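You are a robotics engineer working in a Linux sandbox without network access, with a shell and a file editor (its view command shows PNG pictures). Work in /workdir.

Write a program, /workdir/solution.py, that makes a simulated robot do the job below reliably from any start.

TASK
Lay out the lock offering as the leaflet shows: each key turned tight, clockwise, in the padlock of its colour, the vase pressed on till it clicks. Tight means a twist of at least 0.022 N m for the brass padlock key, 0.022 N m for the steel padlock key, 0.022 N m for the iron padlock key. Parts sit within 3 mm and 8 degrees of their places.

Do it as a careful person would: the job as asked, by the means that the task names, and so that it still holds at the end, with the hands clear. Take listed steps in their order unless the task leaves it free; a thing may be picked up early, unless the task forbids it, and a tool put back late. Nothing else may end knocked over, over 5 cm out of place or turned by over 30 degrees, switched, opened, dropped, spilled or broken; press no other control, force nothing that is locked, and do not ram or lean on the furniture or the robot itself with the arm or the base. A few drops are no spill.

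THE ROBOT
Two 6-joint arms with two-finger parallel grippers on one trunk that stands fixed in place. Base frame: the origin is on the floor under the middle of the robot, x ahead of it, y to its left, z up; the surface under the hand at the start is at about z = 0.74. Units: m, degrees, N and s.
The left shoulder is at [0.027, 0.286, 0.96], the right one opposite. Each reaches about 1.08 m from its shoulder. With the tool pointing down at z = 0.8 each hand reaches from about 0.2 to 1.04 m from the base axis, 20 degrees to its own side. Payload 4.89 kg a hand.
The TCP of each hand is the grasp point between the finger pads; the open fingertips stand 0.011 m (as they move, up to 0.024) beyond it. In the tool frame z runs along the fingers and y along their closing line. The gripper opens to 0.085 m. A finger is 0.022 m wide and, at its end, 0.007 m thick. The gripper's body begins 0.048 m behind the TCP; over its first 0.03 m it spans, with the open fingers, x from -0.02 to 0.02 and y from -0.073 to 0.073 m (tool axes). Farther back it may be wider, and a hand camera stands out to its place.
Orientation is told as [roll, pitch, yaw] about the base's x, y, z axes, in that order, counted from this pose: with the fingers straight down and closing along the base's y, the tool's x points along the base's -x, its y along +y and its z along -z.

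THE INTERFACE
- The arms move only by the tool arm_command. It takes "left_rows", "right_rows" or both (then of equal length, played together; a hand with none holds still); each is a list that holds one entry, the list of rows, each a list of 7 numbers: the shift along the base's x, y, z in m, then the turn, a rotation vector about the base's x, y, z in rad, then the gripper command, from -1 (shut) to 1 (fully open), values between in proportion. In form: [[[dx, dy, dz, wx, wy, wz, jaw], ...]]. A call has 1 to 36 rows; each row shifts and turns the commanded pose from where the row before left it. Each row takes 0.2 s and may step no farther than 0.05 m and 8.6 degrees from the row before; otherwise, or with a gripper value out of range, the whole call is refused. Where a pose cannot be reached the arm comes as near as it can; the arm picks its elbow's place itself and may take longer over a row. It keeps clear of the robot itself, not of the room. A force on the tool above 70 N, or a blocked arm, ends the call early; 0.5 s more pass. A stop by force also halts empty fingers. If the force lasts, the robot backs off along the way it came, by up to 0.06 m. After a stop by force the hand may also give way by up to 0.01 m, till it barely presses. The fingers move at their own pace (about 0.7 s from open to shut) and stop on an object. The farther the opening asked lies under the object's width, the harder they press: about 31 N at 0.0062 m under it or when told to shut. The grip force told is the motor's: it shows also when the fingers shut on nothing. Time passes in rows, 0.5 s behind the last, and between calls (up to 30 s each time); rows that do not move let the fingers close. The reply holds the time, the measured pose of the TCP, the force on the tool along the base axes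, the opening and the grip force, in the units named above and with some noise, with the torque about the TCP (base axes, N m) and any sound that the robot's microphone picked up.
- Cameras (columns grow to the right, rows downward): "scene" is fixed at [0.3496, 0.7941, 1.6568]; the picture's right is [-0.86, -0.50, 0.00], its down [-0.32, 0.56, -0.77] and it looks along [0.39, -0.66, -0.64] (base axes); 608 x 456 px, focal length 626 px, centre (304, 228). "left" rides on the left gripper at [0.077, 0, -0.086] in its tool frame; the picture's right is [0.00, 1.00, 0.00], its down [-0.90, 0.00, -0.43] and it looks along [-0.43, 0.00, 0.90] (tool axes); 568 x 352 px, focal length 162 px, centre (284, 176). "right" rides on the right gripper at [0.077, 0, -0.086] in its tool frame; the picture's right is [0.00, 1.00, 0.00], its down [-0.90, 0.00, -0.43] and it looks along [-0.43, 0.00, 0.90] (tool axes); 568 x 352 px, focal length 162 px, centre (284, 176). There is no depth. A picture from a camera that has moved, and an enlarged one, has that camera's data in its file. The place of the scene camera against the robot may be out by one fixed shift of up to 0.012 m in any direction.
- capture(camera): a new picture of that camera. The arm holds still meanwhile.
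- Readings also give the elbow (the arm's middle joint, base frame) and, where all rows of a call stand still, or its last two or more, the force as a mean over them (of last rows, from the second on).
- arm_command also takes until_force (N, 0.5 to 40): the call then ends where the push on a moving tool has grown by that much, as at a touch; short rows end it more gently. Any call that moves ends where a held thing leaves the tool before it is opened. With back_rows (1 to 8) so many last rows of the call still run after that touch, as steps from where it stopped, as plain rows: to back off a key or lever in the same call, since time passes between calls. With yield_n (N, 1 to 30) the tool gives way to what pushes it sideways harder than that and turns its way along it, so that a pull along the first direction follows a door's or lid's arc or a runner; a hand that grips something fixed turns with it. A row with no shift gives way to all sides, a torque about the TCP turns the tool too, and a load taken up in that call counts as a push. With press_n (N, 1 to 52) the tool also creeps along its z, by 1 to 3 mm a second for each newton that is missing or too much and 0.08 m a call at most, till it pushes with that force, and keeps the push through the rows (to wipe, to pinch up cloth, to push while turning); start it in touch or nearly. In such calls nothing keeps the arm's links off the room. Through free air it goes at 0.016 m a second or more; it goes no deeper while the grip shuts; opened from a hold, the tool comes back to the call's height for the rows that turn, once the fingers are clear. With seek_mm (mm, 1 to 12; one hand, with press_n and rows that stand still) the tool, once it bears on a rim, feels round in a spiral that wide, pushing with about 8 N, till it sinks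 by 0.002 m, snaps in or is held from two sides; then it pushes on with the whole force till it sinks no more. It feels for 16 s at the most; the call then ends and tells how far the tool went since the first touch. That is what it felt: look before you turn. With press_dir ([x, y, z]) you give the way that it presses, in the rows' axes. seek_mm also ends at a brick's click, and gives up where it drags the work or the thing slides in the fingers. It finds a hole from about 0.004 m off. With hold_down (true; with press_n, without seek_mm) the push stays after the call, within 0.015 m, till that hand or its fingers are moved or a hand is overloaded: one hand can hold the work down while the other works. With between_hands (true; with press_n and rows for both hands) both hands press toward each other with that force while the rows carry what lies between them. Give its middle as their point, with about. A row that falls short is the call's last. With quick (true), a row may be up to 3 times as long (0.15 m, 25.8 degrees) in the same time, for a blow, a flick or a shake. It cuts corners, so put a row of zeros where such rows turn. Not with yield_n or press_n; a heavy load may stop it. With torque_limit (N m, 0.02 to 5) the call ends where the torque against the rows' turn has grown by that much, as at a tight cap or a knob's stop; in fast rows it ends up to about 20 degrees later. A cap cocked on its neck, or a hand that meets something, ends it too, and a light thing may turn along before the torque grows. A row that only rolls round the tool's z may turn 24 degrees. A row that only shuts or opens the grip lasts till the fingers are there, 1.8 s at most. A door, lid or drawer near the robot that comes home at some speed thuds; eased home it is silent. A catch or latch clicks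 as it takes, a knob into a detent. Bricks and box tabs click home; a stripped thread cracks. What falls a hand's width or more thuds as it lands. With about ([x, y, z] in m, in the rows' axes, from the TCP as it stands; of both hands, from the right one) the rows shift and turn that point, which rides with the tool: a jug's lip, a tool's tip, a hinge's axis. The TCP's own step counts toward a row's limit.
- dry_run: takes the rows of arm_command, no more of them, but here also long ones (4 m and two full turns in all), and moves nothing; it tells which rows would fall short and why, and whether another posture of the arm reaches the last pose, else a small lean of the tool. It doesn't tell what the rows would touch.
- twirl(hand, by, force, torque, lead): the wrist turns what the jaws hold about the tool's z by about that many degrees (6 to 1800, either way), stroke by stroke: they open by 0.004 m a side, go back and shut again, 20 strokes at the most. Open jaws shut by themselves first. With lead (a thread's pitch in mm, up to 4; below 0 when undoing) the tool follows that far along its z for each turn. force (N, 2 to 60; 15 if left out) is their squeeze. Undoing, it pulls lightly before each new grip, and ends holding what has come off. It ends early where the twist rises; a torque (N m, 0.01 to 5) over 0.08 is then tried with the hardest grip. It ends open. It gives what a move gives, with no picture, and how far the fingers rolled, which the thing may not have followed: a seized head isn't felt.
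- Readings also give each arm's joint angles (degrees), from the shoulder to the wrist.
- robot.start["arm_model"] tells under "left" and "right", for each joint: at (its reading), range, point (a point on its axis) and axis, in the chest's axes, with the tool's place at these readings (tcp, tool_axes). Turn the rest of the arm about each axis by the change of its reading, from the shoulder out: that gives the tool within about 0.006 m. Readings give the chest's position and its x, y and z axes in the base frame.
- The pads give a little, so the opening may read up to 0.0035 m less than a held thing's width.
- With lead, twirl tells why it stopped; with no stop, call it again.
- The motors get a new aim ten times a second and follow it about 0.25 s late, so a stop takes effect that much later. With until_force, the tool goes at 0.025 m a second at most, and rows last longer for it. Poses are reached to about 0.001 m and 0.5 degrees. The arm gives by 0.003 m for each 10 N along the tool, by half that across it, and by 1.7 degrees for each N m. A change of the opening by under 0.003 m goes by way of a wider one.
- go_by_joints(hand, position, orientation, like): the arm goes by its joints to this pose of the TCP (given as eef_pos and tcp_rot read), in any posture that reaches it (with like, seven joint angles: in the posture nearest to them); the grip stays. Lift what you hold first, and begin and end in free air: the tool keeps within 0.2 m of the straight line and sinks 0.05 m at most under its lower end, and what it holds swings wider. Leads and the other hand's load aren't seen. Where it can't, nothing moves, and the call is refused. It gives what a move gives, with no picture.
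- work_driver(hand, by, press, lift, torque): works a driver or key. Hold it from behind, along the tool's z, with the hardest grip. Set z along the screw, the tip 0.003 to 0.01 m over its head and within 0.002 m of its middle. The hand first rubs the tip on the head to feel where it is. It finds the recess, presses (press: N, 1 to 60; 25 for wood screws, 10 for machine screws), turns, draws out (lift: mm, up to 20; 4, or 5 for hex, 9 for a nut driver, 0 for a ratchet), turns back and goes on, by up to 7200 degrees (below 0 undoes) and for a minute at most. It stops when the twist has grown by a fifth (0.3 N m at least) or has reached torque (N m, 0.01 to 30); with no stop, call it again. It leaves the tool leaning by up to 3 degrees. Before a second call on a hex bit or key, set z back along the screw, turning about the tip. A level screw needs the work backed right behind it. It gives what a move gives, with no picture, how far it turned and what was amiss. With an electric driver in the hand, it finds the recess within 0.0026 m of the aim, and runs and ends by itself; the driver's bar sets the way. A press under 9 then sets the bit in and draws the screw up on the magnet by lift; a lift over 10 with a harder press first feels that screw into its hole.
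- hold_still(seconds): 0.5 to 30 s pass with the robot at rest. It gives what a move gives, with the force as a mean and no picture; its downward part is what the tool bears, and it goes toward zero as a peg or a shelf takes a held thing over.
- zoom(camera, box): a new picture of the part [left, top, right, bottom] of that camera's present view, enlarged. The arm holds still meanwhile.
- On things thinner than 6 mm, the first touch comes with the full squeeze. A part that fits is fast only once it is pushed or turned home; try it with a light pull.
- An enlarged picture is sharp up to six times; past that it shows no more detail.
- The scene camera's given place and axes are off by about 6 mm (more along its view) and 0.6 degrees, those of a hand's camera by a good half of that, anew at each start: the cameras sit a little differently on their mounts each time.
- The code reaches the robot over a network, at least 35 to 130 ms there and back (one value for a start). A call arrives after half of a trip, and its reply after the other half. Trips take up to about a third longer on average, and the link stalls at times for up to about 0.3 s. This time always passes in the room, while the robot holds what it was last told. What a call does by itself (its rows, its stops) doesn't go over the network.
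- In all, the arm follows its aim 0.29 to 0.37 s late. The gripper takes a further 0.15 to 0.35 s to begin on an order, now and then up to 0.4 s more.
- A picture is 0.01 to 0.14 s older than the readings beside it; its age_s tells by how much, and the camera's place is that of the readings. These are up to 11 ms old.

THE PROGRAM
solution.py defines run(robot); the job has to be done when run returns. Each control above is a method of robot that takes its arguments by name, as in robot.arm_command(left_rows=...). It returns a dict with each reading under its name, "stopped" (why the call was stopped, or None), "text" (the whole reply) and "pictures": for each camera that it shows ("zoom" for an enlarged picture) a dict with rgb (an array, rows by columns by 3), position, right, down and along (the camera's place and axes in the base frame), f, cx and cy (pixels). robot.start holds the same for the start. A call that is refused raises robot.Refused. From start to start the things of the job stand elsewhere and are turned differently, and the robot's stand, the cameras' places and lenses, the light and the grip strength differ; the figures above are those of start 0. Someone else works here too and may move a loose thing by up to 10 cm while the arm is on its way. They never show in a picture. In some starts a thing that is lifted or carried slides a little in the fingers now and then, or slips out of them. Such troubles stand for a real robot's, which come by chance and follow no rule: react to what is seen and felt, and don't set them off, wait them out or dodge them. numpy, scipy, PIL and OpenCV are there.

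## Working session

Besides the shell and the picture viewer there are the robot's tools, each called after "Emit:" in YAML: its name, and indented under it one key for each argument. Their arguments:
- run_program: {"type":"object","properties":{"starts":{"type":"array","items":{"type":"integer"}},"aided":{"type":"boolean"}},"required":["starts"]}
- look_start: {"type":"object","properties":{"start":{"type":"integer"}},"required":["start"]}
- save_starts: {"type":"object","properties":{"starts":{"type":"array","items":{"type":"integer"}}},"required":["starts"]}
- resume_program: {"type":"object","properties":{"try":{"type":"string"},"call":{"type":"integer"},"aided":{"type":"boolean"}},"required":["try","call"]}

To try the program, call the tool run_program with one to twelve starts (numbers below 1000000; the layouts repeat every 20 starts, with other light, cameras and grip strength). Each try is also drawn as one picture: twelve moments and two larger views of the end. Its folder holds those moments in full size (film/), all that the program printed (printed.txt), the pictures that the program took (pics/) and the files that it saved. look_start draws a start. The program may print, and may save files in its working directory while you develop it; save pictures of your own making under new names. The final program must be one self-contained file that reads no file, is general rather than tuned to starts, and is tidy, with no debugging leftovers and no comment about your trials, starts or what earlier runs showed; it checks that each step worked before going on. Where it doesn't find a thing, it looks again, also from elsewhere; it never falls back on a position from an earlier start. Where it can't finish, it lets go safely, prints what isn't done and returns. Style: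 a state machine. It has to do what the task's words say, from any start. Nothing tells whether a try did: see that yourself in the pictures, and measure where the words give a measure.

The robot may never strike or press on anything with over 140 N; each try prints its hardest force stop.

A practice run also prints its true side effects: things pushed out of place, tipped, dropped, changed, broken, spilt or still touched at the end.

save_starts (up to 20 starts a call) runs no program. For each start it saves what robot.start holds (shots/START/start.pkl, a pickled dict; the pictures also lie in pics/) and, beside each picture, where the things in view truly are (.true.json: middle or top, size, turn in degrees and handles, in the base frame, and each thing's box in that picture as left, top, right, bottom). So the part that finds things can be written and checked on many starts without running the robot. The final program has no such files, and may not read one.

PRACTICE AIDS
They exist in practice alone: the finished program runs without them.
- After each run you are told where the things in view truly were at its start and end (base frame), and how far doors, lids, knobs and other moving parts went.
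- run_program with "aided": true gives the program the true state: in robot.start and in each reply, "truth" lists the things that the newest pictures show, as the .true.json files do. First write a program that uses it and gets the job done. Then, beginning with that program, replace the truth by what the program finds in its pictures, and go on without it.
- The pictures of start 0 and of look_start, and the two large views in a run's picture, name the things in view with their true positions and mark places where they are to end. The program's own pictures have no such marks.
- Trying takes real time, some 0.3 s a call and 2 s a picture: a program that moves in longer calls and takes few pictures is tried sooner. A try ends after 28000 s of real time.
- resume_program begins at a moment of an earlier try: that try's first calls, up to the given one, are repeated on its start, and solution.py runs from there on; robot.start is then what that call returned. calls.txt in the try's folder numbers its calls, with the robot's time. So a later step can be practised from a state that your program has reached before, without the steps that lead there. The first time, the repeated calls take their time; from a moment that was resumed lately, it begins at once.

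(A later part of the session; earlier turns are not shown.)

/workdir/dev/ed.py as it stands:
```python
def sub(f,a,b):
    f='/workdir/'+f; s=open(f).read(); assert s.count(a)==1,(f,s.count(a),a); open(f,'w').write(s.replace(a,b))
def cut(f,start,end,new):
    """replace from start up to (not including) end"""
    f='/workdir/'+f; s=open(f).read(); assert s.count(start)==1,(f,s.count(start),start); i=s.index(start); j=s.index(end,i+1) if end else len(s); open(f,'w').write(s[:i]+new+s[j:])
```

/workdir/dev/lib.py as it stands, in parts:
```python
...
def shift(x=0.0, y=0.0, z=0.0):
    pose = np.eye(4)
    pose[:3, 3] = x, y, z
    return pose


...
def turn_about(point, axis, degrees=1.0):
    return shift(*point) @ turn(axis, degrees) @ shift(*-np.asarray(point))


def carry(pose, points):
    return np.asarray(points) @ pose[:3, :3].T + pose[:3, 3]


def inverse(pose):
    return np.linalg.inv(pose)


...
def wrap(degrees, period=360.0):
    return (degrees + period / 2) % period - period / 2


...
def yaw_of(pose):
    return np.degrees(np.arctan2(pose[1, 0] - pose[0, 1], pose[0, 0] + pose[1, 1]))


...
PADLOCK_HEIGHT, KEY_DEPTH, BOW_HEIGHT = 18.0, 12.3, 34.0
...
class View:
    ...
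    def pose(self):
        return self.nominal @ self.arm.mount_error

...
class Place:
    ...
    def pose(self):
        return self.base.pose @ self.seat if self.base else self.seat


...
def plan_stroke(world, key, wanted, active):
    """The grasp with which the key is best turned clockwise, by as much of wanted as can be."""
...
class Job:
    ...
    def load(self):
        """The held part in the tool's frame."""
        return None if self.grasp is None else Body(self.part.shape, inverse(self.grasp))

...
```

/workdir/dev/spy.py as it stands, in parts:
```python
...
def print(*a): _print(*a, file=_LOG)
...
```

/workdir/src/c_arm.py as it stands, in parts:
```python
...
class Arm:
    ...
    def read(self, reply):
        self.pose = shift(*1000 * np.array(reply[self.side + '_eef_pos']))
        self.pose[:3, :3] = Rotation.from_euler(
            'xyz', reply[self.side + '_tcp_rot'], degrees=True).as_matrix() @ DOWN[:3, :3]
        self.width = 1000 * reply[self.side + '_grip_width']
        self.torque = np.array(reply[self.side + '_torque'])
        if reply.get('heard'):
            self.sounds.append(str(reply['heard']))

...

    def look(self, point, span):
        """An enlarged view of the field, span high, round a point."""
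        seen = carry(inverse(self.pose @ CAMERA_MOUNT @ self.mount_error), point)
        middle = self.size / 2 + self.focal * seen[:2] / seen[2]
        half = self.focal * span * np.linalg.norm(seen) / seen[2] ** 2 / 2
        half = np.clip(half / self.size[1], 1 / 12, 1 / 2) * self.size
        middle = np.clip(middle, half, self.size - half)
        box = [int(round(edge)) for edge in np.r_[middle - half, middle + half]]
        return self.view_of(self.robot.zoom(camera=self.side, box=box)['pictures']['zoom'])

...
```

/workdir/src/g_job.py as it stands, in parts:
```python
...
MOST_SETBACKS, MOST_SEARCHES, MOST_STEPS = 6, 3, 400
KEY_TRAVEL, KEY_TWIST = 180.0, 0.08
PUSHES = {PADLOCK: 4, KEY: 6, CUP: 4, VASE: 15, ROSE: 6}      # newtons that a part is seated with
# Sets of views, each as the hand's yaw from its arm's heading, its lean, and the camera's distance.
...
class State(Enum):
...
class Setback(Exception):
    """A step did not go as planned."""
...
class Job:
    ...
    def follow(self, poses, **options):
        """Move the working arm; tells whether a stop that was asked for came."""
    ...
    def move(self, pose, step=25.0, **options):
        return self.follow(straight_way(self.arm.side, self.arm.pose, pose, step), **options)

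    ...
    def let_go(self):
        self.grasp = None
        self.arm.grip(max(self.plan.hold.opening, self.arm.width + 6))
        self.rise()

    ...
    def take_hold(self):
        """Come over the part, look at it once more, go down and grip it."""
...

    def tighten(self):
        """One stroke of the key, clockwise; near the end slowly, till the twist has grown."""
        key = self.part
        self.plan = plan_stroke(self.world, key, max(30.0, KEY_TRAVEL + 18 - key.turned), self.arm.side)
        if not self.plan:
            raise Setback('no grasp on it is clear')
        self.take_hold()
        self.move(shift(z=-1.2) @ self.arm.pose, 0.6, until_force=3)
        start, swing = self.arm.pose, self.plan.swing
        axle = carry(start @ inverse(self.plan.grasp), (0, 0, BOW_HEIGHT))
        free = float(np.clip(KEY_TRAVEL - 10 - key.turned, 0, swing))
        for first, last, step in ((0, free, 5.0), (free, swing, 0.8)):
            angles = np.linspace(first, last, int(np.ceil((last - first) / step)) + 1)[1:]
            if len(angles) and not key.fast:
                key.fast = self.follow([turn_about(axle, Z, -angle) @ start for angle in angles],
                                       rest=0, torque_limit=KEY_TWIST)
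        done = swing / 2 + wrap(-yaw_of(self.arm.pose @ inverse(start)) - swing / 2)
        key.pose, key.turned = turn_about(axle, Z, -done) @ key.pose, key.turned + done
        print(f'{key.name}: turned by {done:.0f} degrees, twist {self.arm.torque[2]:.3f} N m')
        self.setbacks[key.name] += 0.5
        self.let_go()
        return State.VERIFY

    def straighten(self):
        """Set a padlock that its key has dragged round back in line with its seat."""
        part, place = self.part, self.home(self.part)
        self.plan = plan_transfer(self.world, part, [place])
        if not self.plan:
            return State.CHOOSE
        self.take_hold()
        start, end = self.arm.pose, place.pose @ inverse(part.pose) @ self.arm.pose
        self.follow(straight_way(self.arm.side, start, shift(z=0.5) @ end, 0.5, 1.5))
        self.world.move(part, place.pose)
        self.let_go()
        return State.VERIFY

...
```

```bash
cd /workdir/dev
python3 - <<'E'
from ed import *
sub('src/c_arm.py', """        self.torque = np.array(reply[self.side + '_torque'])
""", """        self.force, self.torque = (np.array(reply[self.side + name]) for name in ('_contact_force', '_torque'))
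""")
sub('src/c_arm.py', """    def look(self, point, span):""", """    def twist(self, axle, readings=6):
        \"\"\"The mean torque on the resting tool about the upright through a point, in newton metres.\"\"\"
        total = 0.0
        for _ in range(readings):
            self.follow([], rest=1)
            total += self.torque[2] + np.cross(self.pose[:3, 3] - axle, self.force)[2] / 1000
        return total / readings

    def look(self, point, span):""")
sub('src/g_job.py', "KEY_TRAVEL, KEY_TWIST = 180.0, 0.08\n", """KEY_TRAVEL = 180.0      # degrees from where a key goes in to its stop
KEY_TWIST = 0.06        # newton metres that show a key to be at its stop, well over the 0.022 asked
""")
cut('src/g_job.py', "    def tighten(self):", "    def straighten(self):", '''    def tighten(self):
        """One stroke of the key, clockwise; near the end in small steps, till the twist is there."""
        key = self.part
        self.plan = plan_stroke(self.world, key, max(30.0, KEY_TRAVEL + 18 - key.turned), self.arm.side)
        if not self.plan:
            raise Setback('no grasp on it is clear')
        self.take_hold()
        self.move(shift(z=-1.2) @ self.arm.pose, 0.6, until_force=3)
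        start, swing = self.arm.pose, self.plan.swing
        axle = carry(start @ inverse(self.plan.grasp), (0, 0, BOW_HEIGHT))

        def swung():
            return swing / 2 + wrap(-yaw_of(self.arm.pose @ inverse(start)) - swing / 2)

        free = float(np.clip(KEY_TRAVEL - 10 - key.turned, 0, swing))
        angles = np.r_[np.arange(free, 0, -5.0)[::-1], np.arange(free + 0.8, swing, 0.8)]
        self.follow([turn_about(axle, Z, -angle) @ start for angle in angles], rest=0, torque_limit=0.08)
        twist = self.arm.twist(axle)
        for _ in range(40):
            if twist > KEY_TWIST or swung() > swing - 1:
                break
            self.follow([turn_about(axle, Z, -0.5) @ self.arm.pose])
            twist = self.arm.twist(axle)
        key.pose = turn_about(axle, Z, -swung()) @ key.pose
        key.turned, key.fast = key.turned + swung(), twist > KEY_TWIST
        print(f'{key.name}: turned by {swung():.0f} degrees, to a twist of {twist:.3f} N m')
        self.setbacks[key.name] += 0.5
        self.let_go()
        return State.VERIFY

''')
E
cat t9.py; sed -n 1,60p ds.py; grep -n -B2 -A12 "vase" ../runs/020_start18/log.txt | tail -80 | cut -c1-200
```

```text
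from ds import *
import time
from multiprocessing import Pool
cv2.setNumThreads(1)
def world(s):
    V,T,arms,D=load(s); w=mkworld(V,T,D); w.wall=Body(WALL,shift(w.board.pose[0,3]+385,0,740))
    for k,c in zip(w.parts,('steel','brass','iron')): k.colour=c
    for n,t in T.items():
        sh=shape_of(n)
        if sh in (None,KEY): continue
        b=recognise(w,[v for v in V if v.tag==n],1e3*np.array(t['centre']),[sh])[0] if t['tilt'] and not (s==4 and sh is ROSE) else true_body(t)
        w.parts.append(Part(sh,b.pose,colour=n.split()[0] if sh in (PADLOCK,CUP) else ''))
    return w
def job(s):
    w=world(s); J=Job.__new__(Job); J.world=w; o=f'{s}:'; t0=time.time()
    for sh,cs in STEPS:
        for c in cs:
            p=w.find(sh,c); o+=f' |{c[:2]}{sh.name[:2]}'
            for k in range(3):
                h=J.home(p); d=plan_transfer(w,p,[h]); tip=tilt_of(p.pose)>45
                pl=(plan_rest(w,p) if tip or not d else None) or d
                if not pl: o+=' NONE'; break
                r=plan_release(w,p,pl,pl.grasp,[pl.place])
                o+=f" {pl.side[0]}{pl.cost:.1f}{'' if pl is d else '*'}{'F' if pl.hold is KEY_BY_FACES else ''}:{180-tilt_of(p.pose@pl.grasp):.0f}/{180-tilt_of(pl.place.pose@r.grasp):.0f}"
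                p.pose=pl.place.pose
                if pl is d: break
            p.pose=h.pose; p.base=h.base; p.fast=True
            while sh is KEY and p.turned<190:
                pl=plan_stroke(w,p,198-p.turned,'right')
                if not pl: o+=' NOSTROKE'; break
                o+=f" {pl.side[0]}{pl.swing:.0f}{'R' if pl.hold is KEY_BY_RIM else ''}"; p.turned+=pl.swing; p.pose=p.pose@turn(Z,-pl.swing)
            p.pose=h.pose
    return o+f' {time.time()-t0:.0f}s'
if __name__=='__main__':
  for o in Pool(2).imap(job,STARTS if len(sys.argv)<2 else list(map(int,sys.argv[1:]))): print(o)
import sys,glob,pickle,json; sys.path.insert(0,'/workdir/dev')
from lib import *
from dm import mont
class FA:
    def __init__(s,side): s.side=side; s.mount_error=np.eye(4); s.width=85
def load(start,cal=True):
    f=glob.glob(f'/workdir/runs/01[56]_start{start}/data.pkl')[0]; d=pickle.load(open(f,'rb')); arms={s:FA(s) for s in SIDES}; V=[]
    for v in d['views']:
        w=View(dict(rgb=cv2.imdecode(v['jpg'],1)[...,::-1],f=v['f'],cx=v['cx'],cy=v['cy']),v['nominal'],arms[v['side']]); w.tag=v['tag']; V.append(w)
    T=d['truth']; t=T['copper lock dish']; dish=Body(DISH,shift(t['centre'][0]*1e3,t['centre'][1]*1e3,749)@turn(Z,t['yaw']+90)); dishes={}
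    if cal:
        for s,a in arms.items():
            vs=[v for v in V if v.tag=='dish' and v.arm is a]
            dishes[s]=fit(dish,vs,(30,30,3,.2,.2,30),tolerances=(2.5,1.6,1,.5,.3,.2),calibrate=True)
            vs+=[v for v in V if v.tag=='tile' and v.arm is a and v.shows(carry(dish.pose,ring(60,18))).mean()>.5]
            dishes[s]=fit(dishes[s],vs,(30,30,1,.05,.05,30),tolerances=(2.5,1.6,1,.5,.3,.2),calibrate=True)
    return V,T,arms,dishes
STARTS=[0,1,2,3,4,5,6,7,8,10,11,12,13,14,16,18]
def draw(v,bodies,sc=1,others=(),crop=None,txt=''):
    im=v.rgb[...,::-1].clip(0,255).astype(np.uint8); o=np.zeros(2)
    if crop is not None:
        c=v.project(bodies[0].middle); o=np.clip(c-crop/2,0,v.size-crop).astype(int); im=im[o[1]:o[1]+crop,o[0]:o[0]+crop]
    im=cv2.resize(im,None,fx=sc,fy=sc,interpolation=cv2.INTER_CUBIC)
    for b in bodies:
        for p in v.outline(b,others)[2]: cv2.circle(im,tuple(np.rint(((p-o+.5)*sc-.5)*16).astype(int)),12,(0,255,0),-1,cv2.LINE_AA,4)
    cv2.putText(im,txt,(3,16),0,.55,(0,255,255),2)
    return im
def show(p): return f"({p[0,3]:.1f},{p[1,3]:.1f},{p[2,3]:.1f}) yaw {yaw_of(p):.1f} tilt {tilt_of(p):.1f}"

def shape_of(n): return KEY if 'key' in n else PADLOCK if 'padlock' in n else CUP if 'cup' in n else VASE if 'vase' in n else ROSE if 'rose' in n else None
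def true_body(t):
    sh=shape_of(t['name']); c=1e3*np.array(t['centre']); z=1e3*t['foot_top_z'][0]
    return Body(sh,shift(c[0],c[1],z)@turn(Z,t['yaw'])@shift(-10*(sh is PADLOCK)))
def rect(v,pose,xr,zr,k=12,normal=None):
    """picture on the plane through pose's z axis facing the eye"""
    z=pose[:3,2]; n=v.eye-pose[:3,3] if normal is None else normal; x=unit(np.cross(z,n))
    a=np.arange(xr[0],xr[1],1/k); b=np.arange(zr[1],zr[0],-1/k)
    P=pose[:3,3]+a[None,:,None]*x+b[:,None,None]*z
    im=sample(v.rgb,v.project(P))[...,::-1]; im=(255*(im/255)**.7).astype(np.uint8).copy(); g=im.copy()
    for t in range(int(xr[0]),int(xr[1])):
        if t%5==0: cv2.line(g,(int((t-xr[0])*k),0),(int((t-xr[0])*k),9999),(0,255,0) if t else (0,0,255),1); cv2.putText(im,str(t),(int((t-xr[0])*k),12),0,.4,(255,255,255))
    for t in range(int(zr[0]),int(zr[1])):
        if t%5==0: cv2.line(g,(0,int((zr[1]-t)*k)),(9999,int((zr[1]-t)*k)),(0,255,0),1); cv2.putText(im,str(t),(0,int((zr[1]-t)*k)),0,.4,(255,255,255))
    return cv2.addWeighted(im,.7,g,.3,0)
def old_views(f):
    V=[]; arms={s:FA(s) for s in SIDES}
    for p in pickle.load(open(f,'rb')):
        a=arms[p['hand']]; a.width=1e3*p.get('w',.085); n=camera_pose(p); T=shift(*1e3*p['pose'][0]); T[:3,:3]=p['pose'][1]; n[:3,3]=(T@CAMERA_MOUNT)[:3,3]
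        v=View(p,n,a); v.tag=p['tag']; V.append(v)
    return V,arms
def mkworld(V,T,D=None):
    w=World(); wide=[v for v in V if v.tag=='wide']; w.board=find_board(wide[:2],740)
    w.leaflet=find_leaflet(wide,w.board); w.dish=D['right'] if D else None
    w.parts=[Part(KEY,w.board.pose@p) for p in RACK_SLOTS]
    return w
13-   recognise [593. 210. 760.] padlock 0.73
14-   recognise [604. 197. 760.] None 0.21
15:   recognise [ 840. -149.  760.] vase 0.77
16-    key (778.1,-174.1,750.7) yaw 90.3 tilt 1.1  err [ 0.6  0.8 -1.2] [steel padlock key yaw -90.0 tilt 0] [[112.0, 91.0, 75.0], [95.0, 79.0, 76.0]]
17-    key (778.1,-128.5,750.9) yaw 90.5 tilt 1.6  err [ 0.6  1.1 -1. ] [brass padlock key yaw -90.0 tilt 0] [[134.0, 86.0, 31.0], [147.0, 97.0, 41.0]]
18-    key (777.8,-84.1,751.0) yaw 89.8 tilt 1.1  err [ 0.4  0.9 -0.9] [iron padlock key yaw -90.0 tilt 0] [[53.0, 46.0, 36.0], [59.0, 55.0, 46.0]]
19-    cup (684.7,-102.7,749.0) yaw 0.0 tilt 0.0  err [-0.3  0.3 -0.5] [rice cup yaw 178.0 tilt 0] [[193.0, 138.0, 34.0], [204.0, 152.0, 48.0]]
20-    rose (641.0,-240.3,740.0) yaw 0.0 tilt 0.0  err [0.  0.7 0.5] [pink rose yaw -4.0 tilt 0] []
21-    cup (417.7,52.7,740.0) yaw -0.0 tilt 0.0  err [-0.3 -0.3 -0.5] [turmeric cup yaw -144.0 tilt 0] [[217.0, 126.0, 32.0], [220.0, 128.0, 33.0]]
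22-    cup (495.4,103.9,740.0) yaw 0.0 tilt 0.0  err [-0.6 -0.1 -0.5] [kumkum cup yaw -3.0 tilt 0] [[163.0, 43.0, 42.0], [177.0, 48.0, 46.0]]
23-    padlock (490.7,165.4,740.0) yaw 122.7 tilt 0.0  err [-0.7 -0.2 -0. ] [steel padlock yaw 122.0 tilt 0] [[191.0, 183.0, 160.0], [253.0, 248.0, 224.0]]
24-    padlock (583.8,336.9,747.2) yaw 59.8 tilt 26.1  err [-0.2 -0.4 -0.4] [brass padlock yaw 57.0 tilt 26] [[135.0, 104.0, 31.0], [153.0, 115.0, 35.0]]
25-    padlock (565.7,217.0,749.0) yaw -9.0 tilt 0.0  err [-0.5  0.4 -0. ] [iron padlock yaw -10.0 tilt 0] [[43.0, 40.0, 35.0], [45.0, 42.0, 37.0]]
26:    vase (837.8,-141.9,750.9) yaw 84.0 tilt 91.1  err [ 0.2 -0.  -0.4] [brass bud vase yaw 76.0 tilt 91] []
27-== prepare #78 t=153 steel padlock
28-   plan left cost 0.8 hold 14.5,4,0.0,40 lean 0 swing 0 to (661.3,106.0,767.2) yaw 120.1 tilt 0.0 cpu 0.4
29-== pick #78 t=153 steel padlock
30-   track padlock True 0.88 d [ 0.7 -0.1 -0.2] -0.1 err [ 0.  -0.3 -0.3] [ste
31-    (491.5,165.7,810.6) yaw 122.6 tilt 0.1  err [ 0.1  0.2 -0.5] [steel padlock yaw 122.0 tilt 0] w 39.9
32-== bring #95 t=186 steel padlock
33-   load 0.84 d [-0.2  0.8  0.1] rot [0.2 0.1 0.1] err [-0.5  0.  -0.4] [steel padlock yaw 120.0 tilt 0]
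34-   track dish True 0.78 d [ 0.1 -0.3 -0.4] 0.1 err [0.  0.  0.1] [copper
35-    (661.6,105.4,837.6) yaw 120.3 tilt 0.4  err [-0.5  0.  -0.4] [steel padlock yaw 120.0 tilt 0] w 39.9
36-== put #98 t=189 steel padlock
37-   load 0.87 d [ 0.1 -0.1  0.2] rot [-0.   0.  -0.1] err [ 0.3  0.4 -0.3] [steel padlock yaw 120.0 tilt 0]
38-   track dish True 0.86 d [ 0.1  0.  -0.1] 0.0 err [ 0.1  0.1 -0. ] [cop
--
244-kumkum cup: 0.6 mm off, -0.3 mm up, tilted 1.8, turned 0.0
245-    (716.2,120.7,766.6) yaw 60.2 tilt 1.6  err [-0.5  0.4 -0.9] [kumkum cup yaw -2.0 tilt 0] w 85.4
246:== prepare #425 t=801 vase
247:vase, prepare: no grasp on it is clear
248:== recover #425 t=801 vase
249:== verify #425 t=801 vase
250-   judge 0.74
251:    (837.8,-142.0,750.9) yaw 84.0 tilt 91.0  err [ 0.2 -0.2 -0.4] [brass bud vase yaw 76.0 tilt 91] w 85.1
252:== prepare #430 t=823 vase
253:vase, prepare: no grasp on it is clear
254:== recover #430 t=823 vase
255:== verify #430 t=823 vase
256-   judge 0.74
257:    (837.9,-141.8,750.5) yaw 83.9 tilt 90.9  err [ 0.3  0.1 -0.9] [brass bud vase yaw 76.0 tilt 91] w 85.1
258:== prepare #434 t=840 vase
259:vase, prepare: no grasp on it is clear
260:== recover #434 t=840 vase
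261:== verify #434 t=840 vase
262-   judge 0.74
263:    (837.9,-142.0,750.4) yaw 83.9 tilt 91.0  err [ 0.2 -0.2 -0.9] [brass bud vase yaw 76.0 tilt 91] w 85.1
264:== prepare #438 t=857 vase
265:vase, prepare: no grasp on it is clear
266:== recover #438 t=857 vase
267:== verify #438 t=857 vase
268-   judge 0.75
269:    (838.1,-141.8,750.2) yaw 84.0 tilt 90.8  err [ 0.4  0.  -1.1] [brass bud vase yaw 76.0 tilt 91] w 85.1
270:== prepare #442 t=874 vase
271:vase, prepare: no grasp on it is clear
272:== recover #442 t=874 vase
273:== verify #442 t=874 vase
274-   judge 0.77
275:    (837.9,-142.0,750.5) yaw 84.1 tilt 91.1  err [ 0.3 -0.1 -0.9] [brass bud vase yaw 76.0 tilt 91] w 85.1
276:== prepare #446 t=888 vase
277:vase, prepare: no grasp on it is clear
278:== recover #446 t=888 vase
279:== verify #446 t=888 vase
280-   judge 0.75
281:    (837.8,-141.8,750.8) yaw 84.0 tilt 91.0  err [ 0.2  0.1 -0.6] [brass bud vase yaw 76.0 tilt 91] w 85.1
282-== review #450 t=906 
283-   track dish True 0.61 d [-0.   0.3  0. ] -0.0 err [-0.3 -0.2  0. ] [cop
284-== finish #456 t=917 
285:Not done: vase, rose
286-calls 457 t 922 cpu 94
```

Emit:
look_start:
  start: 18

```text
t: 0.0
left_eef_pos: [0.5106, 0.2314, 1.1067]
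left_tcp_rot: [0.0, 0.0, 0.0]
left_contact_force: [0.7, 0.0, 1.2]
left_torque: [0.0, 0.01, -0.01]
left_grip_width: 0.0853
left_gripper_force: 0.0
left_joint angles: [6.8, -2.8, 0.0, 98.0, 95.3, 90.0, 6.8]
left_elbow: [0.0392, 0.4179, 1.3837]
right_eef_pos: [0.6441, -0.3062, 1.0479]
right_tcp_rot: [0.0, 0.0, 0.0]
right_contact_force: [-0.3, 0.3, -0.8]
right_torque: [0.02, -0.01, 0.01]
right_grip_width: 0.0852
right_gripper_force: 0.1
right_joint angles: [-2.0, 13.2, 0.0, 89.2, 102.4, 90.0, -2.0]
right_elbow: [0.1576, -0.4148, 1.3754]
chest position: [-0.0001, 0.0, 0.9602]
chest axes: [[1.0, 0.0004, 0.0], [-0.0004, 1.0, 0.0], [0.0, 0.0, 1.0]]
pictures: runs/022_start18/pics/000_scene.png, runs/022_start18/pics/000_right.png, runs/022_start18/pics/000_left.png
```

View /workdir/runs/022_start18/pics/000_scene.png

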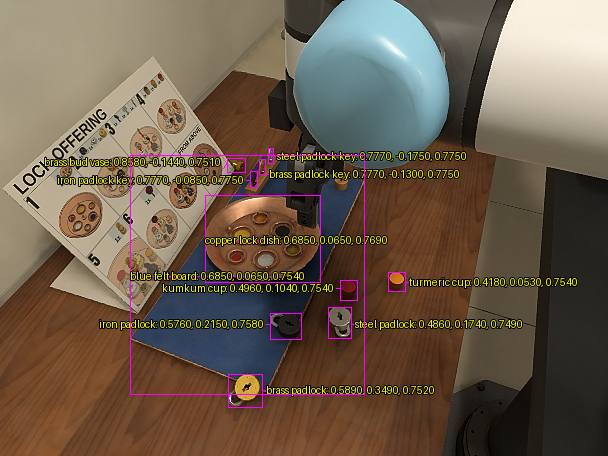

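```bash
cd /workdir; ls runs/020_start18/dbg | tail -22 | head -8; ls runs/020_start18/pics | head -8; cat dev/mont.py; python3 dev/mont.py v/m.png 2 1 'runs/020_start18/dbg/04[34]0*.jpg'; python3 - <<'E'
import pickle,numpy as np
np.set_printoptions(precision=1,suppress=True)
R=pickle.load(open('runs/020_start18/rec.pkl','rb'))
e=[e for e in R['events'] if e['kind']=='judge'][-1]
for n,p,c,b in e['world']: print(n,c,p[:3,3],round(np.degrees(np.arctan2(p[1,0],p[0,0])),1))
print(R['truth']['lock offering leaflet'],R['truth']['blue felt board'])
E
```

```text
0396_097.jpg
0398_098.jpg
0414_099.jpg
0415_100.jpg
0417_101.jpg
0417_102.jpg
0425_103.jpg
0425_104.jpg
000_left.json
000_left.png
000_right.json
000_right.png
000_scene.json
000_scene.png
003_left.json
003_left.png
import cv2, numpy as np, sys, glob
out=sys.argv[1]; nc=int(sys.argv[2]); sc=float(sys.argv[3]); f=[]
for a in sys.argv[4:]: f+=sorted(glob.glob(a))
ims=[cv2.imread(x) for x in f]
H=max(i.shape[0] for i in ims); W=max(i.shape[1] for i in ims)
o=np.zeros(((len(ims)+nc-1)//nc*H,nc*W,3),np.uint8)
for k,i in enumerate(ims):
    i=i.copy(); cv2.putText(i,f[k].split('/')[-1][:-4],(3,14),0,0.45,(0,255,0),1)
    o[k//nc*H:k//nc*H+i.shape[0],k%nc*W:k%nc*W+i.shape[1]]=i
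if sc!=1: o=cv2.resize(o,None,fx=sc,fy=sc,interpolation=cv2.INTER_AREA if sc<1 else cv2.INTER_CUBIC)
cv2.imwrite(out,o)
board  [684.5  65.4 739.7] 0.2
dish  [684.8  65.5 748.5] 0.1
leaflet  [844.2  76.2 741.7] 2.8
wall  [1072.    0.  740.] 0.0
key steel [660.2 106.3 771.8] -59.2
key brass [732.   65.3 771.8] -178.8
key iron [661.8  24.8 771.8] 58.2
cup rice [621.   65.6 766.2] -179.9
rose  [ 641.  -240.3  740. ] 0.0
cup turmeric [715.6  10.9 766.4] -60.0
cup kumkum [716.2 120.7 766.6] 60.2
padlock steel [660.1 106.3 766.1] 119.7
padlock brass [732.   65.1 766.1] 0.5
padlock iron [661.8  24.9 766.1] -122.3
vase  [ 837.8 -141.8  750.8] 84.0
{'name': 'lock offering leaflet', 'centre': [0.939, 0.081, 0.873], 'size': [0.42, 0.193, 0.265], 'yaw': -87.0, 'tilt': 0, 'foot_top_z': [0.74, 1.005]} {'name': 'blue felt board', 'centre': [0.685, 0.065, 0.754], 'size': [0.54, 0.26, 0.029], 'yaw': -90.0, 'tilt': 0, 'foot_top_z': [0.74, 0.769]}
```

```bash
cd /workdir; python3 dev/mont.py v/m.png 2 1.2 'runs/020_start18/dbg/042[5-9]*.jpg' 'runs/020_start18/dbg/043[0-4]*.jpg'; ls runs/020_start18/dbg | tail -16
```

```text
0425_103.jpg
0425_104.jpg
0425_105.jpg
0430_106.jpg
0430_107.jpg
0434_108.jpg
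0434_109.jpg
0438_110.jpg
0438_111.jpg
0442_112.jpg
0442_113.jpg
0446_114.jpg
0446_115.jpg
0450_116.jpg
0450_117.jpg
0456_118.jpg
```

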